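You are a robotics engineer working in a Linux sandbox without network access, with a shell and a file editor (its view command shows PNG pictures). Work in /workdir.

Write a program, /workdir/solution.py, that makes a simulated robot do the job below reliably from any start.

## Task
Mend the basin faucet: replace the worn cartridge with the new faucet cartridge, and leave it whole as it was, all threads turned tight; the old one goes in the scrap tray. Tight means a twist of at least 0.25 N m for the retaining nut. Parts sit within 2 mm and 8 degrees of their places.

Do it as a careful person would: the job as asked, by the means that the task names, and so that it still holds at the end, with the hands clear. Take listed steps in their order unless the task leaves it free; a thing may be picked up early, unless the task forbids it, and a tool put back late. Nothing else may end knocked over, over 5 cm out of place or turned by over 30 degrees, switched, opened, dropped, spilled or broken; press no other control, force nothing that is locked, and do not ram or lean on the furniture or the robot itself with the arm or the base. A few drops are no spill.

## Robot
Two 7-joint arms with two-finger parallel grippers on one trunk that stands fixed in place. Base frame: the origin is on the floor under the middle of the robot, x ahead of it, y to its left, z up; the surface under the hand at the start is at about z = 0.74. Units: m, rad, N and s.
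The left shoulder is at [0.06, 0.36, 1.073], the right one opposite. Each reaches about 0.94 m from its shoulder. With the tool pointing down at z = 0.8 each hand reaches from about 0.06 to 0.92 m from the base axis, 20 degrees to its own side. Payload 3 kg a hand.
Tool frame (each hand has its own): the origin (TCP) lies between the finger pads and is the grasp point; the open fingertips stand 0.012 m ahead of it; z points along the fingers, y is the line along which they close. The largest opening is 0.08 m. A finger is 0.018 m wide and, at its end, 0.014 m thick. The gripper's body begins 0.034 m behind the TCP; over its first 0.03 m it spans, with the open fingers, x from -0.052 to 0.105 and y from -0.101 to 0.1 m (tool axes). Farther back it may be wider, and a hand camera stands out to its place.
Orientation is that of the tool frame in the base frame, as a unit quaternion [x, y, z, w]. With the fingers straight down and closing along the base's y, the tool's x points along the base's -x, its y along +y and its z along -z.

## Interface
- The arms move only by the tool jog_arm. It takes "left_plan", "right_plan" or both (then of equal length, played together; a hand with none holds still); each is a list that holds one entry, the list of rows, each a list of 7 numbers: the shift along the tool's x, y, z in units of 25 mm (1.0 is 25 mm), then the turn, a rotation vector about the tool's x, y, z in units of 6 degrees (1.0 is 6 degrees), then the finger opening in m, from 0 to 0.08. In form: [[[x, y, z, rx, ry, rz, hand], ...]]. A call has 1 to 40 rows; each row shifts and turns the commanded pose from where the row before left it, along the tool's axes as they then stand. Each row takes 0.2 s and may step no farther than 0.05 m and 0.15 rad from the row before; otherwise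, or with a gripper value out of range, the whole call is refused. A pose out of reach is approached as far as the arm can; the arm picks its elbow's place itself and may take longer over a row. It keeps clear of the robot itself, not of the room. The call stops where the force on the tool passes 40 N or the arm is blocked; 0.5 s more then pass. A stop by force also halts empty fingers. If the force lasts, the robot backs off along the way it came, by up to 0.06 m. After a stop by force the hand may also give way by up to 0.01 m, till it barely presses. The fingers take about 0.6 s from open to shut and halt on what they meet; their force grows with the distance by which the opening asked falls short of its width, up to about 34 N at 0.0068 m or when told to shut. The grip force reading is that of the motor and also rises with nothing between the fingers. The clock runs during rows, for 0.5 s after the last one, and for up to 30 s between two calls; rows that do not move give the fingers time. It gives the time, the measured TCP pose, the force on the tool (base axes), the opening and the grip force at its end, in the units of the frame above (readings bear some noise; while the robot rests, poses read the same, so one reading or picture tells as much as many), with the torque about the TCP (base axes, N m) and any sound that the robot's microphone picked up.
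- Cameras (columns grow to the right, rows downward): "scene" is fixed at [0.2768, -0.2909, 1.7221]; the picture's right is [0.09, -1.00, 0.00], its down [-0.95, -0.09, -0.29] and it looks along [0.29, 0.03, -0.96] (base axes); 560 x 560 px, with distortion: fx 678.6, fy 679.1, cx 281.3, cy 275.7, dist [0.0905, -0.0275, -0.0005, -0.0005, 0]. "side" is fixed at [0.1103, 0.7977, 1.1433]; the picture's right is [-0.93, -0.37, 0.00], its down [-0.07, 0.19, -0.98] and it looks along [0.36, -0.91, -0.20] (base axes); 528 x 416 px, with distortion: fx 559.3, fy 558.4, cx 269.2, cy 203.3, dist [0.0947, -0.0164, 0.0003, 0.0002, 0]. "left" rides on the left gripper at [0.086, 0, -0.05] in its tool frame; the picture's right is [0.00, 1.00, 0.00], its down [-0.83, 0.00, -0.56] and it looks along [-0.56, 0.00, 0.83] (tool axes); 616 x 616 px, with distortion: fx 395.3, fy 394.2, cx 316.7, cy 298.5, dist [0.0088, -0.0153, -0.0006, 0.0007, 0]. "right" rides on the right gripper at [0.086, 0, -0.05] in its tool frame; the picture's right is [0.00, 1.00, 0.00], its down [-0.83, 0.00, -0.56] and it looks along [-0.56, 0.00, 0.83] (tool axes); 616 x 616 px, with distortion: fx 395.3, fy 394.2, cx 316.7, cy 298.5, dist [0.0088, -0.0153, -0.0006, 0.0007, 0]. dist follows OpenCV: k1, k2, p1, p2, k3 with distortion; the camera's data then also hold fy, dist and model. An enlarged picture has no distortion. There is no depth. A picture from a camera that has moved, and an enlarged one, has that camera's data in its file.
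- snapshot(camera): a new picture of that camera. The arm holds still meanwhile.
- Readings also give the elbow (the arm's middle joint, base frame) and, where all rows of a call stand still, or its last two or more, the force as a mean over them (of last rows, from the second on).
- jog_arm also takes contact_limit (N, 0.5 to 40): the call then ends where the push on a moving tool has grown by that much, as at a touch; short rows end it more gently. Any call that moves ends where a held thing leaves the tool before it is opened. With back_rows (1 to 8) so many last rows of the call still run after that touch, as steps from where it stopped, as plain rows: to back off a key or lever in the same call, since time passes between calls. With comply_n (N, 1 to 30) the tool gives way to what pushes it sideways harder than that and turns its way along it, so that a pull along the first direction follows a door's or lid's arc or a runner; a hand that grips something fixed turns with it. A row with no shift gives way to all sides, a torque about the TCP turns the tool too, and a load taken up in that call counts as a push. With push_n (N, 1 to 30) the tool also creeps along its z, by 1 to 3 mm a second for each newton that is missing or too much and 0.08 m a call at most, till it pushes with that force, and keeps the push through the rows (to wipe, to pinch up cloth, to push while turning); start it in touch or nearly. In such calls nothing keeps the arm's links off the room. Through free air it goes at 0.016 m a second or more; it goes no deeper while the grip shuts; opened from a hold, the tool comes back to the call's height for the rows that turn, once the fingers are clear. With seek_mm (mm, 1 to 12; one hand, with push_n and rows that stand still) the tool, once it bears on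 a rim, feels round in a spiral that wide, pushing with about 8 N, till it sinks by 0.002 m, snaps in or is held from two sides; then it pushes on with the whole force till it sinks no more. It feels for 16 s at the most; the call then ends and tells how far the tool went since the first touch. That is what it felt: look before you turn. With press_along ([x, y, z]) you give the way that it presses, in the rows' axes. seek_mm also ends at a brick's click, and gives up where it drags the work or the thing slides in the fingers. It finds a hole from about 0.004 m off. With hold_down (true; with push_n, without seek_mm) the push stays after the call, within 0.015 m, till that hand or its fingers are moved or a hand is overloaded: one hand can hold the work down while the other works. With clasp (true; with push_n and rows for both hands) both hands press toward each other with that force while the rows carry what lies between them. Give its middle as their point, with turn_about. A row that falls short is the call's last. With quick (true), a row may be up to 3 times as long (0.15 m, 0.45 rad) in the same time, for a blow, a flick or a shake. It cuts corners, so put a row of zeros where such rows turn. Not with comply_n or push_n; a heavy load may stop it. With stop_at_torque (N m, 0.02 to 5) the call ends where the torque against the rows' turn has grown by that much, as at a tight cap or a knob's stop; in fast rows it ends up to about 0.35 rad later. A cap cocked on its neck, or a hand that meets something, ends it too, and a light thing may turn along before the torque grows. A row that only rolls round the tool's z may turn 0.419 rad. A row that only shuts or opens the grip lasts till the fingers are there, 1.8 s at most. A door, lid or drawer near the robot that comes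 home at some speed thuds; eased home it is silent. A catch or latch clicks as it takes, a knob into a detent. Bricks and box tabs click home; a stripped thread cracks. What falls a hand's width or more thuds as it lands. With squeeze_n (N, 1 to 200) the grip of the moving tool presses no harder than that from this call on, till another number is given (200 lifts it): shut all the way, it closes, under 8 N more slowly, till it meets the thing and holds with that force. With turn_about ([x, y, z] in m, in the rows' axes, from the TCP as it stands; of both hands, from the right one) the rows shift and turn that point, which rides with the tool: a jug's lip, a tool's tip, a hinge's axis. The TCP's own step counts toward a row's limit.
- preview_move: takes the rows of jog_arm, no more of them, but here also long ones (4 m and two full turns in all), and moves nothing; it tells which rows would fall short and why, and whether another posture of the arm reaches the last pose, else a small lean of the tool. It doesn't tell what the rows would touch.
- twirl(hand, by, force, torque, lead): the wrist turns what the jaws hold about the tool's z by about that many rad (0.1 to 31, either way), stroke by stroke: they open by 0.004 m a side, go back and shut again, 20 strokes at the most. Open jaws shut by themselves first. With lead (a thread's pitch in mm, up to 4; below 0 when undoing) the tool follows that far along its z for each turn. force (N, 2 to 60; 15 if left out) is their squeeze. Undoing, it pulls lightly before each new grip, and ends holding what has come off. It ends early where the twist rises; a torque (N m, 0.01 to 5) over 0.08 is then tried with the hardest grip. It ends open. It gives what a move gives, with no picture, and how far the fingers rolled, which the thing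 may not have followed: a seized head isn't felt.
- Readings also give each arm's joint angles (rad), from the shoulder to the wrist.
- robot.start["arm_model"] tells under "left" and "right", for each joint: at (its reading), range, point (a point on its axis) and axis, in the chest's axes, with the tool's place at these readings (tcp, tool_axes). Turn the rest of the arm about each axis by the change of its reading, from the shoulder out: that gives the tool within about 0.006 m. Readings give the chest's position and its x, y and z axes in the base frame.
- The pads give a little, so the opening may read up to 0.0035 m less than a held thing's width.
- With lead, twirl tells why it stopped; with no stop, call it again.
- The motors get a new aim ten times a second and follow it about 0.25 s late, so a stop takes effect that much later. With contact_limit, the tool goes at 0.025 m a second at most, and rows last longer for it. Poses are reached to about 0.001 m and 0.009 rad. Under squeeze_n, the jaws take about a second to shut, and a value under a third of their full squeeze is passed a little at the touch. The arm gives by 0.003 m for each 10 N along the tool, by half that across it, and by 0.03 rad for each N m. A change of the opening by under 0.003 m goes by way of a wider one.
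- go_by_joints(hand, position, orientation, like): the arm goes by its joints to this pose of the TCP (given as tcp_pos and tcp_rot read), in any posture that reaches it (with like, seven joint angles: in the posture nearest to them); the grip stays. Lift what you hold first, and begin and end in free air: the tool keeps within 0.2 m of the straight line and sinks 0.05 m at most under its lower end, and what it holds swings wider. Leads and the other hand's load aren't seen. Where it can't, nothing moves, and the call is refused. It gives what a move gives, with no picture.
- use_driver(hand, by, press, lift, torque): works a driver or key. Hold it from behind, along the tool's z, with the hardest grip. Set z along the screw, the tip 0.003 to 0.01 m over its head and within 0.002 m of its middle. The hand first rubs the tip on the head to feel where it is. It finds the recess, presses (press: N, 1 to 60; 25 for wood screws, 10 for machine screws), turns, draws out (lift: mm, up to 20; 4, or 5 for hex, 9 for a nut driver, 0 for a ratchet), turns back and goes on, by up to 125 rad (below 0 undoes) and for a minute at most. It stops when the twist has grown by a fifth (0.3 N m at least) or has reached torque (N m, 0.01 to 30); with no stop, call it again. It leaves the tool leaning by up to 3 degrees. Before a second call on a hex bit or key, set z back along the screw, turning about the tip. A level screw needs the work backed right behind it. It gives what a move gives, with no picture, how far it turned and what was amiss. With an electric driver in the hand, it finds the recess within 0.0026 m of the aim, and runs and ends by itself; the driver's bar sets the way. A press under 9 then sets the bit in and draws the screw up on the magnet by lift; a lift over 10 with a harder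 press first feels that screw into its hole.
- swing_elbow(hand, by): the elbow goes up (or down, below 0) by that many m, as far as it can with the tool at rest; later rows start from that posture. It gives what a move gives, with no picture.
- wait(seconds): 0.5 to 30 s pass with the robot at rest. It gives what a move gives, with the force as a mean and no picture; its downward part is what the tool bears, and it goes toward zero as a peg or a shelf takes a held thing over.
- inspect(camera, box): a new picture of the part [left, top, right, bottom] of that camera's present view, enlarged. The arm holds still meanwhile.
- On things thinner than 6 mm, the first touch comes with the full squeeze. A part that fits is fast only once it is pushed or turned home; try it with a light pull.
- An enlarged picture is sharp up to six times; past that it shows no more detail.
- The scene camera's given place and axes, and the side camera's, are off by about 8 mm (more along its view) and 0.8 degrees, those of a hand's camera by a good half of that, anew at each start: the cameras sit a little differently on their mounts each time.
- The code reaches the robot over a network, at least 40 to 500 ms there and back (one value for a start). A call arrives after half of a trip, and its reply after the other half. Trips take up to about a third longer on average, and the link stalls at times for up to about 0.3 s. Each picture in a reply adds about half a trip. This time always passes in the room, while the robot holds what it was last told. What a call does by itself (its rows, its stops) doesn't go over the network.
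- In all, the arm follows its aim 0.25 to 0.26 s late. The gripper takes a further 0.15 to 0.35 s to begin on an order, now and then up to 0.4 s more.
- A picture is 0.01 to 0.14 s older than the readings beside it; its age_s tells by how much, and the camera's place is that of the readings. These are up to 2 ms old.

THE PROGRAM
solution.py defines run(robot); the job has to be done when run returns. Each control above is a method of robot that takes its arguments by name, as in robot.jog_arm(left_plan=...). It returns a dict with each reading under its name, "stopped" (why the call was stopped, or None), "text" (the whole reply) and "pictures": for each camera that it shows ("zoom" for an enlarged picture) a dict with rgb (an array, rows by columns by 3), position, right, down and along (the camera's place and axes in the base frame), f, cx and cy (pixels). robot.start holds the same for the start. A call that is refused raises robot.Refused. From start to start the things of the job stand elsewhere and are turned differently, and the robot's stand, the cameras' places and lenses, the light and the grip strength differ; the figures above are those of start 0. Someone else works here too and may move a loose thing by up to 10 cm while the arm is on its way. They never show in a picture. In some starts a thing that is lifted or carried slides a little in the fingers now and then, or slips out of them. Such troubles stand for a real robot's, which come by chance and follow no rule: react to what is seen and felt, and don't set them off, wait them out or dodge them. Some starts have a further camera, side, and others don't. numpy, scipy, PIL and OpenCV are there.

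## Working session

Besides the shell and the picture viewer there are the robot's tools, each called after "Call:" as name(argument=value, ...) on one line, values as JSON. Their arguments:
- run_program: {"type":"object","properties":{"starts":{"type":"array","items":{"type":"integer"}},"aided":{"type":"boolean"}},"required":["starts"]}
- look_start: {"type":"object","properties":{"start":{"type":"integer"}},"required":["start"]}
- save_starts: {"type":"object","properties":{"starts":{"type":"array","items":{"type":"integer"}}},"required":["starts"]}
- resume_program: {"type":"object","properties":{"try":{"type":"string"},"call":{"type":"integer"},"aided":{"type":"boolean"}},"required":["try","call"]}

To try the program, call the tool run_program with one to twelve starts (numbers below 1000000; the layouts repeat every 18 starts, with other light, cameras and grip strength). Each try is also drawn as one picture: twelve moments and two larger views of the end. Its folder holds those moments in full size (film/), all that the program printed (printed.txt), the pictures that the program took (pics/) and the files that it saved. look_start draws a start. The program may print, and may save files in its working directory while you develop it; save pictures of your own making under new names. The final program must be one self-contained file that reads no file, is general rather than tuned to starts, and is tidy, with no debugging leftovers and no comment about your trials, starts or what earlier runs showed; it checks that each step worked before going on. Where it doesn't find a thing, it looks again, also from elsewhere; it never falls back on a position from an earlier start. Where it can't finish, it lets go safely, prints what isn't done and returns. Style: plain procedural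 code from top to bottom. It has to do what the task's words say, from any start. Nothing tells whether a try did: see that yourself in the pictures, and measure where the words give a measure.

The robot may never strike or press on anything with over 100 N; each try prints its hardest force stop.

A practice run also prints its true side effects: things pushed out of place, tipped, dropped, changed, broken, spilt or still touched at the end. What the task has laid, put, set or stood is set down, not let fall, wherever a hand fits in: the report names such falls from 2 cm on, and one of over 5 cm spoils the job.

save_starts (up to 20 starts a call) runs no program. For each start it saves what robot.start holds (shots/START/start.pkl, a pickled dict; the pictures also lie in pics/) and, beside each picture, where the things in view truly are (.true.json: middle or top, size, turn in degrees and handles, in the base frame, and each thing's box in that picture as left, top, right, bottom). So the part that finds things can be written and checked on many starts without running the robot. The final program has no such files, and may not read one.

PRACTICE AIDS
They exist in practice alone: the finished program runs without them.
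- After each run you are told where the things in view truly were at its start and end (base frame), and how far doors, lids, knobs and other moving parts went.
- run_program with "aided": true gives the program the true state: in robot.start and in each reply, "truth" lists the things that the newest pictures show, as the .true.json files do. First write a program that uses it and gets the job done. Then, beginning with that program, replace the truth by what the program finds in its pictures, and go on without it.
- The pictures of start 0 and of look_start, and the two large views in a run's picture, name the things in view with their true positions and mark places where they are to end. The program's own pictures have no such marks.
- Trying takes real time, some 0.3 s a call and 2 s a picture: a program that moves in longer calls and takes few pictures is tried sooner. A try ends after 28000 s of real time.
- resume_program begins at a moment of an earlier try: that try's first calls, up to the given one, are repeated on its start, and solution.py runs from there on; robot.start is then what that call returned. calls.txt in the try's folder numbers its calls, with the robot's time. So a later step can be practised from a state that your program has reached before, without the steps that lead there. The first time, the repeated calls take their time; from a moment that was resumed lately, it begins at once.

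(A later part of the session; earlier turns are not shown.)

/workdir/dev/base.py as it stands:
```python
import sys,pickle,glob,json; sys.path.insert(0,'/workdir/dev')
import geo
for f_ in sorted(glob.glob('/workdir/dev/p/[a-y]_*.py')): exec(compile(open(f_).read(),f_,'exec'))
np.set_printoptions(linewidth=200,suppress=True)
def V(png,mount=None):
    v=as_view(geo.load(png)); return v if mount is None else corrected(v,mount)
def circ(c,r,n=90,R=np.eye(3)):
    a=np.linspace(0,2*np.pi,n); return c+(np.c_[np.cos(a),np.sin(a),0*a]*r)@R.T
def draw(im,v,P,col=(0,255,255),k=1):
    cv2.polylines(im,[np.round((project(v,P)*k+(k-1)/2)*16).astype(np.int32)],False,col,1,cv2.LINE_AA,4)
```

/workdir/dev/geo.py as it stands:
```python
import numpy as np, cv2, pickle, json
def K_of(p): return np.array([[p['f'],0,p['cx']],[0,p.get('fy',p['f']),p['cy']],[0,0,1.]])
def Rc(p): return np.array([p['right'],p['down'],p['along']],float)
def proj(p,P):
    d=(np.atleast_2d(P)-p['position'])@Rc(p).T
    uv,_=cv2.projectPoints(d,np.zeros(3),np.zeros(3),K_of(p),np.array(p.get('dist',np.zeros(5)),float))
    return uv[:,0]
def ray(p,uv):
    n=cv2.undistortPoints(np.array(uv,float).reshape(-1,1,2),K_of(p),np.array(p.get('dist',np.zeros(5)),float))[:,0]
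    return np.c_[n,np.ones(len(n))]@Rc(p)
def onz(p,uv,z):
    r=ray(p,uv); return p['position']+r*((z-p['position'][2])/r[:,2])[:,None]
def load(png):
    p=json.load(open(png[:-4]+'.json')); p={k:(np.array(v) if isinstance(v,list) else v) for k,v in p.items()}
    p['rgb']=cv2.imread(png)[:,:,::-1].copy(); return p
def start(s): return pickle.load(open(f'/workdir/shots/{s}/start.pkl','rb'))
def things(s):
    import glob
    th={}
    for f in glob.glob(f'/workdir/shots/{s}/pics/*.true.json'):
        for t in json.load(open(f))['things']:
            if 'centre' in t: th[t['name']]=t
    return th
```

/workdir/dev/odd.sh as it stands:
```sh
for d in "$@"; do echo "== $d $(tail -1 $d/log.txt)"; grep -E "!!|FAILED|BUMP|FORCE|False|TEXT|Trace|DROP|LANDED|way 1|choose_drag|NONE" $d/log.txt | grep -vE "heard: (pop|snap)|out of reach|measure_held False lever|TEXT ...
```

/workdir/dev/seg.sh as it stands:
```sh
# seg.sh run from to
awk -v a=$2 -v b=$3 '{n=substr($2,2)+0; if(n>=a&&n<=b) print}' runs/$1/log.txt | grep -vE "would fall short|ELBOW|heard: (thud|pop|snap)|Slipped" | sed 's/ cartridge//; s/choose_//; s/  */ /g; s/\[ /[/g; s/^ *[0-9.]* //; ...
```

Call:
run_program(starts=[239,249,250,251,252,253,254,255,256,257,258,259], aided=true)

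```text
start 239: the program ran to its end; ended at 524 s after 244 calls; force stops 0; side effects: none; picture: runs/049_start239/film.png
truly, at the start (base frame, m): faucet cartridge middle [0.426, -0.095, 0.773], turned -133.0 degrees; retaining nut middle [0.59, -0.32, 0.839], turned -90.0 degrees; faucet lever middle [0.559, -0.32, 0.88], turned -90.0 degrees; worn cartridge middle [0.588, -0.32, 0.843], turned -90.0 degrees; scrap tray top [0.58, -0.132, 0.744], turned 124.0 degrees; number zero tile middle [0.475, 0.017, 0.789], turned -90.0 degrees; number three tile middle [0.475, 0.058, 0.789], turned -90.0 degrees; number nine tile middle [0.475, 0.099, 0.789], turned -90.0 degrees; number one tile middle [0.475, 0.14, 0.789], turned -90.0 degrees; oak number board middle [0.6, 0.14, 0.757], turned -90.0 degrees; number six tile middle [0.475, 0.181, 0.789], turned -90.0 degrees; tile holder middle [0.475, 0.14, 0.754], turned -90.0 degrees; number zero tile middle [0.475, 0.222, 0.789], turned -90.0 degrees; scrap tray middle [0.58, -0.132, 0.757], turned 124.0 degrees; number eight tile middle [0.475, 0.263, 0.789], turned -90.0 degrees; measuring jug middle [0.17, -0.773, 1.02], turned 180.0 degrees
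truly, at the end (base frame, m): faucet cartridge middle [0.588, -0.32, 0.843], turned -90.0 degrees; retaining nut middle [0.59, -0.32, 0.839], turned -94.0 degrees; faucet lever middle [0.559, -0.32, 0.88], turned -90.0 degrees; worn cartridge middle [0.581, -0.133, 0.777], turned -94.0 degrees; scrap tray top [0.58, -0.132, 0.744], turned 124.0 degrees; leaflet middle [0.796, -0.243, 0.873], turned -88.0 degrees; scrap tray middle [0.58, -0.132, 0.757], turned 124.0 degrees; number six tile middle [0.475, 0.181, 0.789], turned -90.0 degrees; number zero tile middle [0.475, 0.222, 0.789], turned -90.0 degrees; number one tile middle [0.475, 0.14, 0.789], turned -90.0 degrees; number eight tile middle [0.475, 0.263, 0.789], turned -90.0 degrees; number nine tile middle [0.475, 0.099, 0.789], turned -90.0 degrees; number three tile middle [0.475, 0.058, 0.789], turned -90.0 degrees; number zero tile middle [0.475, 0.017, 0.789], turned -90.0 degrees; tile holder middle [0.475, 0.14, 0.754], turned -90.0 degrees

start 249: the program ran to its end; ended at 597 s after 256 calls; force stops 0; side effects: none; picture: runs/049_start249/film.png
truly, at the start (base frame, m): faucet cartridge middle [0.542, -0.157, 0.773], turned -107.0 degrees; retaining nut middle [0.64, -0.32, 0.839], turned -90.0 degrees; faucet lever middle [0.609, -0.32, 0.88], turned -90.0 degrees; worn cartridge middle [0.638, -0.32, 0.843], turned -90.0 degrees; scrap tray top [0.675, -0.13, 0.744], turned -87.0 degrees; number zero tile middle [0.525, 0.017, 0.789], turned -90.0 degrees; number three tile middle [0.525, 0.058, 0.789], turned -90.0 degrees; number nine tile middle [0.525, 0.099, 0.789], turned -90.0 degrees; scrap tray middle [0.675, -0.13, 0.757], turned -87.0 degrees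; number one tile middle [0.525, 0.14, 0.789], turned -90.0 degrees; oak number board middle [0.65, 0.14, 0.757], turned -90.0 degrees; leaflet middle [0.858, -0.193, 0.873], turned -90.0 degrees; number six tile middle [0.525, 0.181, 0.789], turned -90.0 degrees; tile holder middle [0.525, 0.14, 0.754], turned -90.0 degrees
truly, at the end (base frame, m): faucet cartridge middle [0.638, -0.32, 0.843], turned -90.0 degrees; retaining nut middle [0.64, -0.32, 0.839], turned -94.0 degrees; faucet lever middle [0.609, -0.32, 0.88], turned -90.0 degrees; worn cartridge middle [0.675, -0.13, 0.777], turned -87.0 degrees; scrap tray top [0.675, -0.13, 0.744], turned -87.0 degrees; leaflet middle [0.858, -0.193, 0.873], turned -90.0 degrees; scrap tray middle [0.675, -0.13, 0.757], turned -87.0 degrees; number six tile middle [0.525, 0.181, 0.789], turned -90.0 degrees; number one tile middle [0.525, 0.14, 0.789], turned -90.0 degrees; number nine tile middle [0.525, 0.099, 0.789], turned -90.0 degrees; number zero tile middle [0.525, 0.017, 0.789], turned -90.0 degrees; number three tile middle [0.525, 0.058, 0.789], turned -90.0 degrees; tile holder middle [0.525, 0.14, 0.754], turned -90.0 degrees

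start 250: the program ran to its end; ended at 420 s after 147 calls; force stops 0; side effects: none; picture: runs/049_start250/film.png
truly, at the start (base frame, m): faucet cartridge middle [0.468, -0.193, 0.773], turned 168.0 degrees; retaining nut middle [0.64, -0.32, 0.839], turned -90.0 degrees; faucet lever middle [0.609, -0.32, 0.88], turned -90.0 degrees; worn cartridge middle [0.638, -0.32, 0.843], turned -90.0 degrees; scrap tray top [0.623, -0.132, 0.744], turned -89.0 degrees; number zero tile middle [0.525, 0.017, 0.789], turned -90.0 degrees; number three tile middle [0.525, 0.058, 0.789], turned -90.0 degrees; number nine tile middle [0.525, 0.099, 0.789], turned -90.0 degrees; number one tile middle [0.525, 0.14, 0.789], turned -90.0 degrees; measuring jug middle [0.22, -0.773, 1.02], turned 180.0 degrees; number six tile middle [0.525, 0.181, 0.789], turned -90.0 degrees; tile holder middle [0.525, 0.14, 0.754], turned -90.0 degrees; number zero tile middle [0.525, 0.222, 0.789], turned -90.0 degrees; oak number board middle [0.65, 0.14, 0.757], turned -90.0 degrees; scrap tray middle [0.623, -0.132, 0.757], turned -89.0 degrees; number eight tile middle [0.525, 0.263, 0.789], turned -90.0 degrees
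truly, at the end (base frame, m): faucet cartridge middle [0.468, -0.193, 0.773], turned 168.0 degrees; retaining nut middle [0.487, -0.384, 0.752], turned -89.0 degrees; faucet lever middle [0.555, -0.437, 0.756], turned -24.0 degrees; worn cartridge middle [0.638, -0.306, 0.867], turned -91.0 degrees; scrap tray top [0.623, -0.132, 0.744], turned -89.0 degrees; leaflet middle [0.818, -0.422, 0.873], turned -91.0 degrees; scrap tray middle [0.623, -0.132, 0.757], turned -89.0 degrees; number one tile middle [0.525, 0.14, 0.789], turned -90.0 degrees; number six tile middle [0.525, 0.181, 0.789], turned -90.0 degrees; number nine tile middle [0.525, 0.099, 0.789], turned -90.0 degrees; number zero tile middle [0.525, 0.222, 0.789], turned -90.0 degrees; number three tile middle [0.525, 0.058, 0.789], turned -90.0 degrees; number eight tile middle [0.525, 0.263, 0.789], turned -90.0 degrees; number zero tile middle [0.525, 0.017, 0.789], turned -90.0 degrees; tile holder middle [0.525, 0.14, 0.754], turned -90.0 degrees
Stopped: GiveUp('the worn cartridge was not found')
Not done: put the worn cartridge in the scrap tray; put the new cartridge in; screw the nut tight; press the lever on

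start 251: the program ran to its end; ended at 627 s after 309 calls; force stops 0; side effects: none; picture: runs/049_start251/film.png
truly, at the start (base frame, m): faucet cartridge middle [0.471, -0.378, 0.773], turned 175.0 degrees; retaining nut middle [0.54, -0.32, 0.839], turned -90.0 degrees; faucet lever middle [0.509, -0.32, 0.88], turned -90.0 degrees; worn cartridge middle [0.538, -0.32, 0.843], turned -90.0 degrees; scrap tray top [0.575, -0.13, 0.744], turned -87.0 degrees; number zero tile middle [0.425, 0.017, 0.789], turned -90.0 degrees; number three tile middle [0.425, 0.058, 0.789], turned -90.0 degrees; number nine tile middle [0.425, 0.099, 0.789], turned -90.0 degrees; number one tile middle [0.425, 0.14, 0.789], turned -90.0 degrees; number six tile middle [0.425, 0.181, 0.789], turned -90.0 degrees; scrap tray middle [0.575, -0.13, 0.757], turned -87.0 degrees; tile holder middle [0.425, 0.14, 0.754], turned -90.0 degrees; number zero tile middle [0.425, 0.222, 0.789], turned -90.0 degrees; oak number board middle [0.55, 0.14, 0.757], turned -90.0 degrees; number eight tile middle [0.425, 0.263, 0.789], turned -90.0 degrees
truly, at the end (base frame, m): faucet cartridge middle [0.538, -0.32, 0.843], turned -90.0 degrees; retaining nut middle [0.54, -0.32, 0.839], turned 13.0 degrees; faucet lever middle [0.509, -0.32, 0.88], turned -90.0 degrees; worn cartridge middle [0.574, -0.13, 0.777], turned -95.0 degrees; scrap tray top [0.575, -0.13, 0.744], turned -87.0 degrees; leaflet middle [0.775, -0.224, 0.873], turned -93.0 degrees; scrap tray middle [0.575, -0.13, 0.757], turned -87.0 degrees; number nine tile middle [0.425, 0.099, 0.789], turned -90.0 degrees; number one tile middle [0.425, 0.14, 0.789], turned -90.0 degrees; number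 three tile middle [0.425, 0.058, 0.789], turned -90.0 degrees; number six tile middle [0.425, 0.181, 0.789], turned -90.0 degrees; number zero tile middle [0.425, 0.017, 0.789], turned -90.0 degrees; number zero tile middle [0.425, 0.222, 0.789], turned -90.0 degrees; number eight tile middle [0.425, 0.263, 0.789], turned -90.0 degrees; tile holder middle [0.425, 0.14, 0.754], turned -90.0 degrees

start 252: the program ran to its end; ended at 547 s after 250 calls; force stops 0; side effects: none; picture: runs/049_start252/film.png
truly, at the start (base frame, m): faucet cartridge middle [0.546, -0.277, 0.773], turned -152.0 degrees; retaining nut middle [0.64, -0.32, 0.839], turned -90.0 degrees; faucet lever middle [0.609, -0.32, 0.88], turned -90.0 degrees; worn cartridge middle [0.638, -0.32, 0.843], turned -90.0 degrees; scrap tray top [0.554, -0.123, 0.744], turned -123.0 degrees; number zero tile middle [0.525, 0.017, 0.789], turned -90.0 degrees; number three tile middle [0.525, 0.058, 0.789], turned -90.0 degrees; number nine tile middle [0.525, 0.099, 0.789], turned -90.0 degrees; number one tile middle [0.525, 0.14, 0.789], turned -90.0 degrees; oak number board middle [0.65, 0.14, 0.757], turned -90.0 degrees; number six tile middle [0.525, 0.181, 0.789], turned -90.0 degrees; tile holder middle [0.525, 0.14, 0.754], turned -90.0 degrees; scrap tray middle [0.554, -0.123, 0.757], turned -123.0 degrees; measuring jug middle [0.22, -0.773, 1.02], turned 180.0 degrees
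truly, at the end (base frame, m): faucet cartridge middle [0.639, -0.32, 0.843], turned -90.0 degrees; retaining nut middle [0.64, -0.32, 0.839], turned -83.0 degrees; faucet lever middle [0.609, -0.32, 0.88], turned -90.0 degrees; worn cartridge middle [0.553, -0.124, 0.777], turned -94.0 degrees; scrap tray top [0.554, -0.123, 0.744], turned -123.0 degrees; leaflet middle [0.834, -0.388, 0.873], turned -95.0 degrees; scrap tray middle [0.554, -0.123, 0.757], turned -123.0 degrees; number six tile middle [0.525, 0.181, 0.789], turned -90.0 degrees; number one tile middle [0.525, 0.14, 0.789], turned -90.0 degrees; number nine tile middle [0.525, 0.099, 0.789], turned -90.0 degrees; number zero tile middle [0.525, 0.017, 0.789], turned -90.0 degrees; number three tile middle [0.525, 0.058, 0.789], turned -90.0 degrees; tile holder middle [0.525, 0.14, 0.754], turned -90.0 degrees

start 253: the program ran to its end; ended at 804 s after 319 calls; force stops 0; side effects: none; picture: runs/049_start253/film.png
truly, at the start (base frame, m): faucet cartridge middle [0.685, 0.191, 0.773], turned 175.0 degrees; retaining nut middle [0.75, 0.297, 0.839], turned -45.0 degrees; faucet lever middle [0.728, 0.275, 0.88], turned -45.0 degrees; worn cartridge middle [0.748, 0.296, 0.843], turned -45.0 degrees; scrap tray top [0.64, 0.456, 0.744], turned -42.0 degrees; number zero tile middle [0.43, 0.454, 0.789], turned -45.0 degrees; number three tile middle [0.401, 0.483, 0.789], turned -45.0 degrees; number nine tile middle [0.372, 0.512, 0.789], turned -45.0 degrees; number one tile middle [0.343, 0.541, 0.789], turned -45.0 degrees; number six tile middle [0.314, 0.57, 0.789], turned -45.0 degrees; tile holder middle [0.343, 0.541, 0.754], turned -45.0 degrees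; number zero tile middle [0.285, 0.599, 0.789], turned -45.0 degrees; measuring jug middle [0.773, -0.32, 1.02], turned -135.0 degrees; number eight tile middle [0.256, 0.628, 0.789], turned -45.0 degrees; oak number board middle [0.431, 0.629, 0.757], turned -45.0 degrees
truly, at the end (base frame, m): faucet cartridge middle [0.749, 0.296, 0.843], turned -46.0 degrees; retaining nut middle [0.75, 0.297, 0.839], turned 7.0 degrees; faucet lever middle [0.728, 0.275, 0.88], turned -45.0 degrees; worn cartridge middle [0.641, 0.456, 0.777], turned -44.0 degrees; scrap tray top [0.64, 0.456, 0.744], turned -42.0 degrees; leaflet middle [0.931, 0.456, 0.873], turned -44.0 degrees; scrap tray middle [0.64, 0.456, 0.757], turned -42.0 degrees; number zero tile middle [0.43, 0.454, 0.789], turned -45.0 degrees

start 254: the program ran to its end; ended at 524 s after 244 calls; force stops 0; side effects: none; picture: runs/049_start254/film.png
truly, at the start (base frame, m): faucet cartridge middle [0.463, -0.182, 0.773], turned -138.0 degrees; retaining nut middle [0.64, -0.32, 0.839], turned -90.0 degrees; faucet lever middle [0.609, -0.32, 0.88], turned -90.0 degrees; worn cartridge middle [0.638, -0.32, 0.843], turned -90.0 degrees; scrap tray top [0.675, -0.13, 0.744], turned -87.0 degrees; number zero tile middle [0.525, 0.017, 0.789], turned -90.0 degrees; number three tile middle [0.525, 0.058, 0.789], turned -90.0 degrees; number nine tile middle [0.525, 0.099, 0.789], turned -90.0 degrees; number one tile middle [0.525, 0.14, 0.789], turned -90.0 degrees; number six tile middle [0.525, 0.181, 0.789], turned -90.0 degrees; tile holder middle [0.525, 0.14, 0.754], turned -90.0 degrees; number zero tile middle [0.525, 0.222, 0.789], turned -90.0 degrees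; oak number board middle [0.65, 0.14, 0.757], turned -90.0 degrees; number eight tile middle [0.525, 0.263, 0.789], turned -90.0 degrees; scrap tray middle [0.675, -0.13, 0.757], turned -87.0 degrees; measuring jug middle [0.22, -0.773, 1.02], turned 180.0 degrees
truly, at the end (base frame, m): faucet cartridge middle [0.638, -0.321, 0.843], turned -90.0 degrees; retaining nut middle [0.64, -0.32, 0.839], turned -95.0 degrees; faucet lever middle [0.609, -0.32, 0.88], turned -90.0 degrees; worn cartridge middle [0.673, -0.13, 0.777], turned -95.0 degrees; scrap tray top [0.675, -0.13, 0.744], turned -87.0 degrees; leaflet middle [0.876, -0.365, 0.873], turned -92.0 degrees; scrap tray middle [0.675, -0.13, 0.757], turned -87.0 degrees; number one tile middle [0.525, 0.14, 0.789], turned -90.0 degrees; number six tile middle [0.525, 0.181, 0.789], turned -90.0 degrees; number zero tile middle [0.525, 0.017, 0.789], turned -90.0 degrees; number nine tile middle [0.525, 0.099, 0.789], turned -90.0 degrees; number zero tile middle [0.525, 0.222, 0.789], turned -90.0 degrees; number three tile middle [0.525, 0.058, 0.789], turned -90.0 degrees; number eight tile middle [0.525, 0.263, 0.789], turned -90.0 degrees

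start 255: the program ran to its end; ended at 611 s after 305 calls; force stops 0; side effects: none; picture: runs/049_start255/film.png
truly, at the start (base frame, m): faucet cartridge middle [0.535, -0.375, 0.773], turned -171.0 degrees; retaining nut middle [0.64, -0.32, 0.839], turned -90.0 degrees; faucet lever middle [0.609, -0.32, 0.88], turned -90.0 degrees; worn cartridge middle [0.638, -0.32, 0.843], turned -90.0 degrees; scrap tray top [0.643, -0.144, 0.744], turned 81.0 degrees; number zero tile middle [0.525, 0.017, 0.789], turned -90.0 degrees; number three tile middle [0.525, 0.058, 0.789], turned -90.0 degrees; number nine tile middle [0.525, 0.099, 0.789], turned -90.0 degrees; number one tile middle [0.525, 0.14, 0.789], turned -90.0 degrees; number six tile middle [0.525, 0.181, 0.789], turned -90.0 degrees; tile holder middle [0.525, 0.14, 0.754], turned -90.0 degrees; number zero tile middle [0.525, 0.222, 0.789], turned -90.0 degrees; number eight tile middle [0.525, 0.263, 0.789], turned -90.0 degrees; oak number board middle [0.65, 0.14, 0.757], turned -90.0 degrees; scrap tray middle [0.643, -0.144, 0.757], turned 81.0 degrees
truly, at the end (base frame, m): faucet cartridge middle [0.638, -0.32, 0.843], turned -90.0 degrees; retaining nut middle [0.64, -0.32, 0.839], turned -64.0 degrees; faucet lever middle [0.609, -0.32, 0.88], turned -90.0 degrees; worn cartridge middle [0.642, -0.144, 0.777], turned -87.0 degrees; scrap tray top [0.643, -0.144, 0.744], turned 81.0 degrees; leaflet middle [0.857, -0.235, 0.873], turned -89.0 degrees; scrap tray middle [0.643, -0.144, 0.757], turned 81.0 degrees; number one tile middle [0.525, 0.14, 0.789], turned -90.0 degrees; number six tile middle [0.525, 0.181, 0.789], turned -90.0 degrees; number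 nine tile middle [0.525, 0.099, 0.789], turned -90.0 degrees; number zero tile middle [0.525, 0.017, 0.789], turned -90.0 degrees; number zero tile middle [0.525, 0.222, 0.789], turned -90.0 degrees; number three tile middle [0.525, 0.058, 0.789], turned -90.0 degrees; number eight tile middle [0.525, 0.263, 0.789], turned -90.0 degrees

start 256: the program ran to its end; ended at 555 s after 249 calls; force stops 0; side effects: none; picture: runs/049_start256/film.png
truly, at the start (base frame, m): faucet cartridge middle [0.463, -0.22, 0.773], turned 121.0 degrees; retaining nut middle [0.64, -0.32, 0.839], turned -90.0 degrees; faucet lever middle [0.609, -0.32, 0.88], turned -90.0 degrees; worn cartridge middle [0.638, -0.32, 0.843], turned -90.0 degrees; scrap tray top [0.591, -0.144, 0.744], turned -75.0 degrees; number zero tile middle [0.525, 0.017, 0.789], turned -90.0 degrees; number three tile middle [0.525, 0.058, 0.789], turned -90.0 degrees; number nine tile middle [0.525, 0.099, 0.789], turned -90.0 degrees; number one tile middle [0.525, 0.14, 0.789], turned -90.0 degrees; number six tile middle [0.525, 0.181, 0.789], turned -90.0 degrees; scrap tray middle [0.591, -0.144, 0.757], turned -75.0 degrees; tile holder middle [0.525, 0.14, 0.754], turned -90.0 degrees; measuring jug middle [0.22, -0.773, 1.02], turned 180.0 degrees; oak number board middle [0.65, 0.14, 0.757], turned -90.0 degrees; number zero tile middle [0.525, 0.222, 0.789], turned -90.0 degrees; number eight tile middle [0.525, 0.263, 0.789], turned -90.0 degrees
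truly, at the end (base frame, m): faucet cartridge middle [0.638, -0.321, 0.843], turned -90.0 degrees; retaining nut middle [0.64, -0.32, 0.839], turned -85.0 degrees; faucet lever middle [0.609, -0.32, 0.88], turned -90.0 degrees; worn cartridge middle [0.589, -0.144, 0.777], turned -94.0 degrees; scrap tray top [0.591, -0.144, 0.744], turned -75.0 degrees; leaflet middle [0.816, -0.253, 0.873], turned -100.0 degrees; scrap tray middle [0.591, -0.144, 0.757], turned -75.0 degrees; number one tile middle [0.525, 0.14, 0.789], turned -90.0 degrees; number six tile middle [0.525, 0.181, 0.789], turned -90.0 degrees; number nine tile middle [0.525, 0.099, 0.789], turned -90.0 degrees; number zero tile middle [0.525, 0.222, 0.789], turned -90.0 degrees; number zero tile middle [0.525, 0.017, 0.789], turned -90.0 degrees; number three tile middle [0.525, 0.058, 0.789], turned -90.0 degrees; number eight tile middle [0.525, 0.263, 0.789], turned -90.0 degrees; tile holder middle [0.525, 0.14, 0.754], turned -90.0 degrees

start 257: the program ran to its end; ended at 566 s after 264 calls; force stops 0; side effects: none; picture: runs/049_start257/film.png
truly, at the start (base frame, m): faucet cartridge middle [0.426, -0.095, 0.773], turned -133.0 degrees; retaining nut middle [0.59, -0.32, 0.839], turned -90.0 degrees; faucet lever middle [0.559, -0.32, 0.88], turned -90.0 degrees; worn cartridge middle [0.588, -0.32, 0.843], turned -90.0 degrees; scrap tray top [0.58, -0.132, 0.744], turned 124.0 degrees; number zero tile middle [0.475, 0.017, 0.789], turned -90.0 degrees; number three tile middle [0.475, 0.058, 0.789], turned -90.0 degrees; number nine tile middle [0.475, 0.099, 0.789], turned -90.0 degrees; number one tile middle [0.475, 0.14, 0.789], turned -90.0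 degrees; scrap tray middle [0.58, -0.132, 0.757], turned 124.0 degrees; number six tile middle [0.475, 0.181, 0.789], turned -90.0 degrees; oak number board middle [0.6, 0.14, 0.757], turned -90.0 degrees; tile holder middle [0.475, 0.14, 0.754], turned -90.0 degrees; number zero tile middle [0.475, 0.222, 0.789], turned -90.0 degrees; number eight tile middle [0.475, 0.263, 0.789], turned -90.0 degrees; leaflet middle [0.796, -0.243, 0.873], turned -88.0 degrees
truly, at the end (base frame, m): faucet cartridge middle [0.588, -0.32, 0.843], turned -90.0 degrees; retaining nut middle [0.59, -0.32, 0.839], turned -89.0 degrees; faucet lever middle [0.559, -0.32, 0.88], turned -90.0 degrees; worn cartridge middle [0.58, -0.133, 0.777], turned -86.0 degrees; scrap tray top [0.58, -0.132, 0.744], turned 124.0 degrees; leaflet middle [0.796, -0.243, 0.873], turned -88.0 degrees; scrap tray middle [0.58, -0.132, 0.757], turned 124.0 degrees; number six tile middle [0.475, 0.181, 0.789], turned -90.0 degrees; number one tile middle [0.475, 0.14, 0.789], turned -90.0 degrees; number zero tile middle [0.475, 0.222, 0.789], turned -90.0 degrees; number nine tile middle [0.475, 0.099, 0.789], turned -90.0 degrees; number eight tile middle [0.475, 0.263, 0.789], turned -90.0 degrees; number three tile middle [0.475, 0.058, 0.789], turned -90.0 degrees; number zero tile middle [0.475, 0.017, 0.789], turned -90.0 degrees; tile holder middle [0.475, 0.14, 0.754], turned -90.0 degrees

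start 258: the program ran to its end; ended at 577 s after 278 calls; force stops 0; side effects: none; picture: runs/049_start258/film.png
truly, at the start (base frame, m): faucet cartridge middle [0.405, -0.22, 0.773], turned 171.0 degrees; retaining nut middle [0.54, -0.32, 0.839], turned -90.0 degrees; faucet lever middle [0.509, -0.32, 0.88], turned -90.0 degrees; worn cartridge middle [0.538, -0.32, 0.843], turned -90.0 degrees; scrap tray top [0.575, -0.13, 0.744], turned -87.0 degrees; number zero tile middle [0.425, 0.017, 0.789], turned -90.0 degrees; number three tile middle [0.425, 0.058, 0.789], turned -90.0 degrees; number nine tile middle [0.425, 0.099, 0.789], turned -90.0 degrees; number one tile middle [0.425, 0.14, 0.789], turned -90.0 degrees; number six tile middle [0.425, 0.181, 0.789], turned -90.0 degrees; tile holder middle [0.425, 0.14, 0.754], turned -90.0 degrees; scrap tray middle [0.575, -0.13, 0.757], turned -87.0 degrees; number zero tile middle [0.425, 0.222, 0.789], turned -90.0 degrees; oak number board middle [0.55, 0.14, 0.757], turned -90.0 degrees; number eight tile middle [0.425, 0.263, 0.789], turned -90.0 degrees; leaflet middle [0.781, -0.284, 0.873], turned -94.0 degrees
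truly, at the end (base frame, m): faucet cartridge middle [0.539, -0.32, 0.843], turned -90.0 degrees; retaining nut middle [0.54, -0.32, 0.839], turned -93.0 degrees; faucet lever middle [0.509, -0.32, 0.88], turned -90.0 degrees; worn cartridge middle [0.572, -0.13, 0.777], turned -93.0 degrees; scrap tray top [0.575, -0.13, 0.744], turned -87.0 degrees; leaflet middle [0.781, -0.284, 0.873], turned -94.0 degrees; scrap tray middle [0.575, -0.13, 0.757], turned -87.0 degrees; number nine tile middle [0.425, 0.099, 0.789], turned -90.0 degrees; number one tile middle [0.425, 0.14, 0.789], turned -90.0 degrees; number three tile middle [0.425, 0.058, 0.789], turned -90.0 degrees; number six tile middle [0.425, 0.181, 0.789], turned -90.0 degrees; number zero tile middle [0.425, 0.017, 0.789], turned -90.0 degrees; number zero tile middle [0.425, 0.222, 0.789], turned -90.0 degrees; number eight tile middle [0.425, 0.263, 0.789], turned -90.0 degrees; tile holder middle [0.425, 0.14, 0.754], turned -90.0 degrees

start 259: the program ran to its end; ended at 650 s after 288 calls; force stops 0; side effects: none; picture: runs/049_start259/film.png
truly, at the start (base frame, m): faucet cartridge middle [0.72, -0.043, 0.773], turned 144.0 degrees; retaining nut middle [0.74, -0.32, 0.839], turned -90.0 degrees; faucet lever middle [0.709, -0.32, 0.88], turned -90.0 degrees; worn cartridge middle [0.738, -0.32, 0.843], turned -90.0 degrees; scrap tray top [0.607, -0.226, 0.744], turned 84.0 degrees; number zero tile middle [0.625, 0.017, 0.789], turned -90.0 degrees; number three tile middle [0.625, 0.058, 0.789], turned -90.0 degrees; number nine tile middle [0.625, 0.099, 0.789], turned -90.0 degrees; number one tile middle [0.625, 0.14, 0.789], turned -90.0 degrees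; number six tile middle [0.625, 0.181, 0.789], turned -90.0 degrees; tile holder middle [0.625, 0.14, 0.754], turned -90.0 degrees; number zero tile middle [0.625, 0.222, 0.789], turned -90.0 degrees; oak number board middle [0.75, 0.14, 0.757], turned -90.0 degrees; number eight tile middle [0.625, 0.263, 0.789], turned -90.0 degrees; scrap tray middle [0.607, -0.226, 0.757], turned 84.0 degrees; measuring jug middle [0.32, -0.773, 1.02], turned 180.0 degrees
truly, at the end (base frame, m): faucet cartridge middle [0.739, -0.32, 0.843], turned -91.0 degrees; retaining nut middle [0.74, -0.32, 0.839], turned -82.0 degrees; faucet lever middle [0.709, -0.32, 0.88], turned -90.0 degrees; worn cartridge middle [0.607, -0.226, 0.777], turned -86.0 degrees; scrap tray top [0.607, -0.226, 0.744], turned 84.0 degrees; leaflet middle [0.944, -0.338, 0.873], turned -81.0 degrees; scrap tray middle [0.607, -0.226, 0.757], turned 84.0 degrees; number zero tile middle [0.625, 0.017, 0.789], turned -90.0 degrees
```

```bash
cd /workdir && sh dev/odd.sh runs/049_* ; sh dev/seg.sh 049_start250 95 150 150
```

```text
== runs/049_start239  524.1 #244 END
== runs/049_start249  596.6 #256 END
#131 check_place False new at [96.5 -163.2 0. ] y-17 t0 ERR [-0.9 -58.1 -0.2] y1.7 truetilt 0
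#131 take_loose FAILED
== runs/049_start250  420.3 #147 END
#115 !! glide Slipped()
#120 find_on_faucet False worn at [0.4 -0.5 83.3] y0 t0 ERR [0.2 -13.7 -10.9] y0.4 truetilt 0
#145 !! find GiveUp('the worn was not found')
#145 !! bring GiveUp('the worn was not found')
Stopped: GiveUp('the worn cartridge was not found')
Not done: put the worn cartridge in the scrap tray; put the new cartridge in; screw the nut tight; press the lever on
== runs/049_start251  626.6 #309 END
#95 !! lift Slipped()
#154 !! lift Slipped()
#260 !! glide Slipped()
#260 !! lower_into_place Slipped()
== runs/049_start252  546.6 #250 END
== runs/049_start253  804.2 #319 END
#130 grip yaw -95 pitch -17 way 1 cost 1.47
#139 lower_into_place False
#183 check_place False nut at [129.5 96.7 0. ] y151 t0 ERR [40.6 -42.2 -0.2] y-104.9 truetilt 0
#183 take_loose FAILED
#195 grip yaw -69 pitch -23 way 1 cost 1.39
#206 lower_into_place False
== runs/049_start254  523.6 #244 END
== runs/049_start255  611.0 #305 END
#142 !! glide Slipped()
#142 !! lower_into_place Slipped()
#258 !! glide Slipped()
#258 !! lower_into_place Slipped()
== runs/049_start256  554.7 #249 END
#40 !! glide Slipped()
#44 measure_lever FAILED
#44 find_on_faucet False lever at [0. 0. 124.] y-0 t0 ERR [108.5 108. 123.6] y97.9 truetilt 0
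== runs/049_start257  565.6 #264 END
#59 check_place False lever at [84.4 85.1 1.4] y63 t8 ERR [78.7 46.1 1. ] y22.9 truetilt 0
#59 take_loose FAILED
== runs/049_start258  577.4 #278 END
#232 !! glide Slipped()
#232 !! lower_into_place Slipped()
== runs/049_start259  649.9 #288 END
#133 check_place False new at [20.6 -275.4 0. ] y-125 t0 ERR [-85.4 29.4 -0.2] y5.6 truetilt 0
#133 take_loose FAILED
#140 TEXT ['right hand would fall short: row 1 (row 1: joint 7 at its end (1 is at the shoulder); short by 0.017 m and 0
#141 TEXT ['right hand would fall short: row 1 (row 1: joint 7 at its end (1 is at the shoulder); short by 0.017 m and 0
#142 TEXT ['right hand would fall short: row 1 (row 1: joint 7 at its end (1 is at the shoulder); short by 0.017 m and 0
#97 measure_held True nut at [152. 65.6 17.6] y-23 t0 ERR [0.4 -0.2 -0.6] y-25.1 T0 inhand [0.7 -0. 18.3]
#104 find nut at [151.9 65.5 0. ] y-157 t0 ERR [0.4 -0.1 -0.2] y-158.7 T0
#104 bring DONE nut
#108 find scrap tray at [18.6 -187.9 0. ] y-89 t0 ERR [0.6 -0.1 0.3] y179.3 T0
#114 set_down [0.019 -0.188 0.069] yaw -4 pitch 0
#120 find_on_faucet False worn at [0.4 -0.5 83.3] y0 t0 ERR [0.2 -13.7 -10.9] y0.4 T0
#145 !! find GiveUp('the worn was not found')
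#145 !! bring GiveUp('the worn was not found')
#147 END
```

```bash
cd /workdir && cat dev/pics.py dev/tr.py dev/ed.py dev/ds.py
```

```text
"""pics.py run a b name [cols] [size]: hand pictures between two calls, with mask and the pose noted after each"""
exec(open('/workdir/dev/ds.py').read())
run,a,b,name=sys.argv[1],int(sys.argv[2]),int(sys.argv[3]),sys.argv[4]
cols=int(sys.argv[5]) if len(sys.argv)>5 else 4; size=int(sys.argv[6]) if len(sys.argv)>6 else 390
S,J=load_run('runs/'+run); S=[s for s in S if s.cam==J['hand']]; ims=[]
for k,s in enumerate(S):
    if not a<=s.i<=b: continue
    job=job_of(J,s); it=part_of(job,name); v=screened(job,s.view,it)
    pos,ax=S[min(k+1,len(S)-1)].state['things'][name]
    im=show(s.view,shade(job,s.view,it.colour)*(v.hidden==0),placed(it.solids,pos,ax))
    im=cv2.resize(im,(size,size),interpolation=cv2.INTER_AREA); cv2.putText(im,str(s.i),(5,20),0,0.6,(255,255,255),2); ims.append(im)
print(len(ims)); sheet(ims[:12],cols)
"""tr.py run a b name: calls with the true pose of a thing"""
import pickle,sys,numpy as np
from scipy.spatial.transform import Rotation
np.set_printoptions(linewidth=220,suppress=True)
C,J=pickle.load(open('runs/'+sys.argv[1]+'/calls.pkl','rb')); h=J['hand']; F=J['faucet']
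loc=lambda p:str(((np.array(p)-F.position)@F.axes*1000).round().astype(int).tolist()).replace(' ','')
for i,(n,kw,r,st) in enumerate(C):
    if not int(sys.argv[2])<=i+1<=int(sys.argv[3]) or h+'_tcp_pos' not in r: continue
    R=Rotation.from_quat(r[h+'_tcp_rot']).as_matrix()
    ts=' '.join('%s y%d t%d'%(loc(t['centre']),t['yaw'],t['tilt']) for name in sys.argv[4:] for t in r.get('truth') or [] if name in t['name'] and 'centre' in t)
    print(i+1,'%.0f'%r['time_s'],len(kw.get(h+'_plan',[[]])[0]),loc(r[h+'_tcp_pos']),'y%.0f'%np.degrees(np.arctan2(-R[1,0],-R[0,0])),'t%.0f'%np.degrees(np.arccos(min(1,-R[2,2]))),'w%.1f'%(1000*r[h+'_grip_width']),'|',ts,(r['stopped'] or '')[:60].replace('stopped in ','').replace(' (right hand)',''))
import re
def sub(path, old, new, count=1):
    path='/workdir/dev/p/'+path
    s=open(path).read()
    assert old in s, (path, old[:60])
    open(path,'w').write(s.replace(old,new,count))
def cut(path, name, new=""):
    path='/workdir/dev/p/'+path
    s=open(path).read()
    m=re.search(r'^def %s\(.*?(?=^def |^# ------|\Z)'%name, s, re.S|re.M)
    assert m, name
    new=new.strip("\n")+"\n" if new else ""
    tail = "\n\n" if m.end()<len(s) and new else ""
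    out=s[:m.start()]+new+tail+s[m.end():]
    open(path,'w').write(out.rstrip("\n")+"\n")
exec(open('/workdir/dev/base.py').read())
NAMES={"lever":"faucet lever","nut":"retaining nut","new cartridge":"faucet cartridge","worn cartridge":"worn cartridge","scrap tray":"scrap tray"}
def truth(r,name):
    for t in r.get('truth',[]):
        if t['name']==NAMES[name] and 'centre' in t:
            axes=turned(UP*np.radians(t['yaw']-(0 if name=='scrap tray' else 90)))
            off={"lever":[0.031,0,0.0157],"nut":[0,0,0.012],"scrap tray":[0,0,0.0175]}.get(name,[0.0015,0,0.033])
            return np.array(t['centre'])-axes@off,axes,t['tilt']
def load_run(run):
    C,J=pickle.load(open(run+'/calls.pkl','rb')); out=[]
    for i,(n,kw,r,st) in enumerate(C):
        for c,p in (r.get('pictures') or {}).items():
            if n in('snapshot','inspect'):
                p=dict(p); p['rgb']=cv2.imdecode(p['rgb'],1); v=as_view(p)
                if kw.get('camera')==J['hand']: v=corrected(v,J['mount'])
                out.append(SimpleNamespace(i=i+1,cam=kw.get('camera'),kind=n,view=v,reply=r,state=st))
    return out,J
def job_of(J,s):
    job=SimpleNamespace(**J); fa=J['faucet']; make_things(job); job.faucet=fa; job.last=s.state['last']; job.held=None
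    job.robot=SimpleNamespace(snapshot=lambda camera:None)
    half = reading(job, "grip_width") / 2
    fingers = [block((-x, x), (side * (half + inner), side * (half + outer)), zs) for side in (-1, 1)
               for x, inner, outer, zs in ((0.0105, 0, 0.017, (-0.034, 0.0135)), (0.016, 0.005, 0.045, (-0.05, -0.008)))]
    s.view.hidden = shadow(s.view,placed(fingers, *tool_pose(job)))
    for it in job.parts+[job.tray]: it.position,it.axes=s.state['things'][it.name]
    job.held=part_of(job,s.state['held']) if s.state['held'] else None; job.in_hand=s.state['in_hand']
    return job
def part_of(job,name): return [p for p in job.parts+[job.tray] if p.name==name][0]
def show(view,mask,solids,screens=(),k=1):
    im=view.rgb[:,:,::-1].copy(); im=np.uint8(255*(im/255.)**0.7)
    if mask is not None:
        cs,_=cv2.findContours(np.uint8(mask>0.5),cv2.RETR_LIST,cv2.CHAIN_APPROX_NONE); cv2.drawContours(im,cs,-1,(255,0,255),1)
    for sol,col in ((solids,(0,255,255)),(screens,(255,255,0))):
        for q in sol: cv2.polylines(im,[cv2.convexHull(np.int32(project(view,q)*16))],True,col,1,cv2.LINE_AA,4)
    return im
def sheet(ims,cols,path='/tmp/m.png'):
    ims=list(ims)
    while len(ims)%cols: ims.append(ims[0]*0)
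    cv2.imwrite(path,np.vstack([np.hstack(ims[i:i+cols]) for i in range(0,len(ims),cols)]))
```

```bash
cd /workdir && python dev/tr.py 049_start250 108 125 worn | cut -c1-150; python dev/pics.py 049_start250 116 124 "worn cartridge" 3 400
```

```text
109 250 14 [0,0,163] y-1 t0 w31.6 | [2,0,103] y-90 t0 
110 251 1 [0,0,164] y-1 t0 w31.6 | [2,0,103] y-90 t0 
111 253 8 [0,-1,134] y-1 t0 w31.6 | [2,0,103] y-90 t0 
112 254 1 [1,-1,134] y-1 t0 w8.5 | [2,0,103] y-90 t1 
113 256 8 [0,0,173] y-1 t0 w8.5 | [1,0,142] y-90 t1 
115 259 26 [3,-34,176] y-1 t0 w0.0 | [2,-14,127] y-91 t0 row 5: the held thing left the tool;
116 260 1 [3,-34,176] y-1 t0 w31.0 | [2,-14,127] y-91 t0 
117 262 5 [3,-34,196] y-1 t0 w31.0 | [2,-14,127] y-91 t0 
118 265 6 [0,1,195] y-1 t0 w79.8 | [2,-14,127] y-91 t0 
121 267 7 [-60,-30,184] y-4 t20 w79.8 | [2,-14,127] y-91 t0 
123 279 11 [57,3,254] y-4 t20 w79.8 | [2,-14,127] y-91 t0 
125 293 13 [184,162,184] y-4 t20 w79.8 | [2,-14,127] y-91 t0 
4
```

View /tmp/m.png

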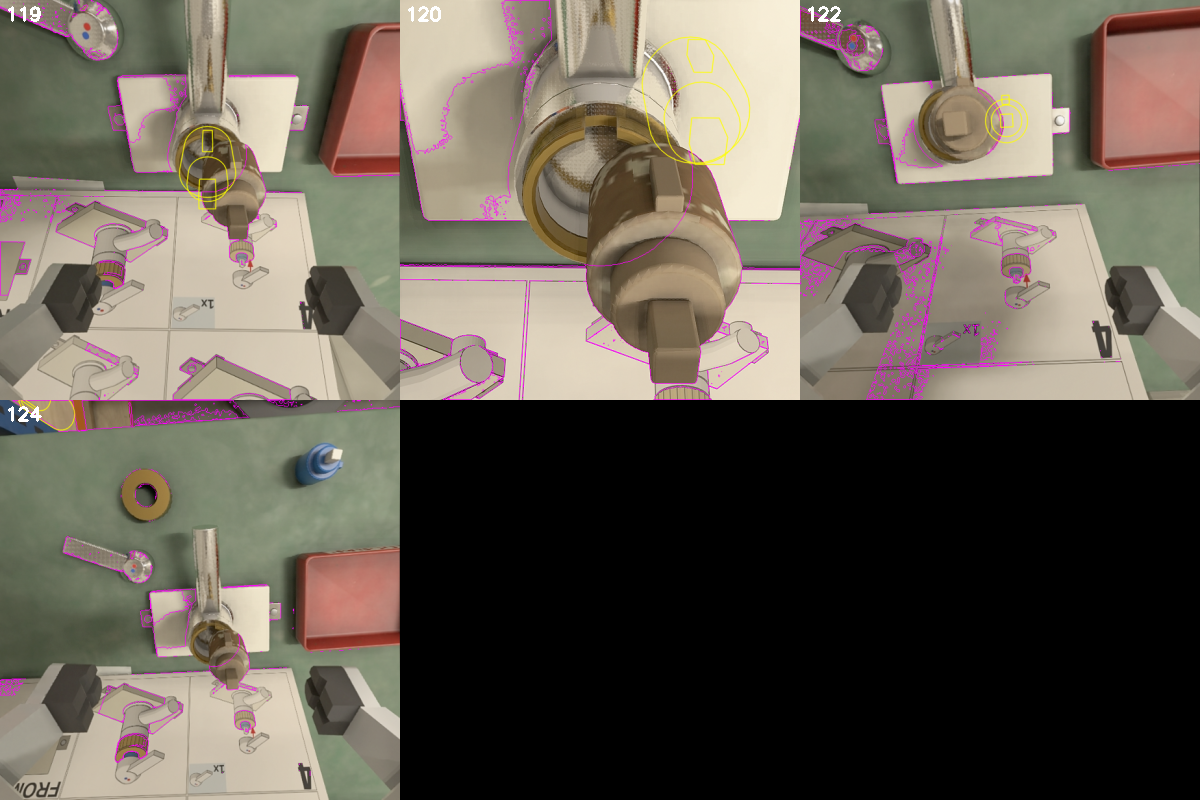

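```bash
cd /workdir && cat dev/x_torture.py; cat dev/base.py; ls dev; ls runs | sed 's/_start.*//' | uniq -c | tail -15 | tr '\n' ' '; du -sh runs; df -h . | tail -1
```

```text
# practice only: drops parts round the faucet again and again
def mend_faucet(job):
    look_over_the_work(job)
    rng = np.random.default_rng(int(job.robot.start["pictures"]["scene"]["rgb"].sum()))
    alive = [job.lever, job.nut, job.new]
    for cycle in range(CYCLES):
        for part in list(alive):
            state = []

            def put(job):
                if state:
                    return park(job)
                where = np.array([rng.uniform(0.02, 0.11), rng.choice([-1, 1]) * rng.uniform(0.01, 0.06), rng.uniform(0.05, 0.12)])
                axes = downward(job.neutral + rng.uniform(-1, 1))
                carry(job, job.faucet.position + job.faucet.axes @ where - axes @ job.in_hand[0], axes)
                state.append(_Proxy.t)
                job.robot.jog_arm(**{job.hand + "_plan": [[[0, 0, 0, 0, 0, 0, min(0.08, job.held.width + 0.03)]] * 3]})
                LOG("DROP", part.name, "from", ((held_pose(job)[0] - job.faucet.position) @ job.faucet.axes * 1000).round())
                for camera in ("scene", job.hand):
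                    job.robot.snapshot(camera=camera)
                    t = _truth(job.held.name)
                    if t:
                        LOG("LANDED", ((t[0] - job.faucet.position) @ job.faucet.axes * 1000).round(), "yaw %.0f tilt %s" % (np.degrees(back_yaw(t[1]) - job.yaw), t[2]))
                        break
                jog(job, [[0, 0, 0, 0, 0, 0, job.opening]])

            def arrived(job, part):
                if not (state and is_parked(job, part)):
                    return False
                chosen = choose_grip(job, part)
                return bool(chosen) and chosen.cost < 0.9 and not chosen.way.any()

            try:
                if not on_axis(job, part):
                    find(job, part)
                bring(job, part, put, arrived)
                LOG("CYCLE OK", part.name, "%.0f s" % (_Proxy.t - state[0]))
            except GiveUp as why:
                LOG("CYCLE LOST", part.name, why)
                alive.remove(part)
                if job.held:
                    lower_to(job, job.table, force=5, step=0.004)
                    release(job)
                if on_axis(job, job.lever) or over_faucet(job, job.lever):
                    return


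CYCLES = 2
import sys,pickle,glob,json; sys.path.insert(0,'/workdir/dev')
import geo
for f_ in sorted(glob.glob('/workdir/dev/p/[a-y]_*.py')): exec(compile(open(f_).read(),f_,'exec'))
np.set_printoptions(linewidth=200,suppress=True)
def V(png,mount=None):
    v=as_view(geo.load(png)); return v if mount is None else corrected(v,mount)
def circ(c,r,n=90,R=np.eye(3)):
    a=np.linspace(0,2*np.pi,n); return c+(np.c_[np.cos(a),np.sin(a),0*a]*r)@R.T
def draw(im,v,P,col=(0,255,255),k=1):
    cv2.polylines(im,[np.round((project(v,P)*k+(k-1)/2)*16).astype(np.int32)],False,col,1,cv2.LINE_AA,4)
base.py
calls.py
cyc.sh
ds.py
e1.py
e2.py
e3.py
e4.py
e5.py
e6.py
e7.py
e8.py
ed.py
fake.py
geo.py
lg.sh
lib0.py
locked_048.py
mk.sh
mkres.py
mont.py
mount0.npy
odd.sh
p
p_v1
p_v2
p_v3
p_v4
p_v5
p_v6
p_v7
pics.py
seg.sh
sol_aided1.py
t_cal.py
t_col.py
t_dim.py
t_dots.py
t_face.py
t_grip.py
t_hand.py
t_ik.py
t_lever.py
t_map.py
t_park.py
t_spot.py
tr.py
x_aided1.py
x_aidlib.py
x_drop.py
x_elbow.py
x_nut.py
x_pos.py
x_pos2.py
x_probe.py
x_seek.py
x_stick.py
x_torture.py
z_dev.py
      1 033       1 034       3 035       9 036       8 039       1 040       4 041       6 042      12 043       1 044       1 045       1 046      10 047      12 048      12 049 8.8G	runs
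/dev/vda        252G   11G   71G  14% /
```

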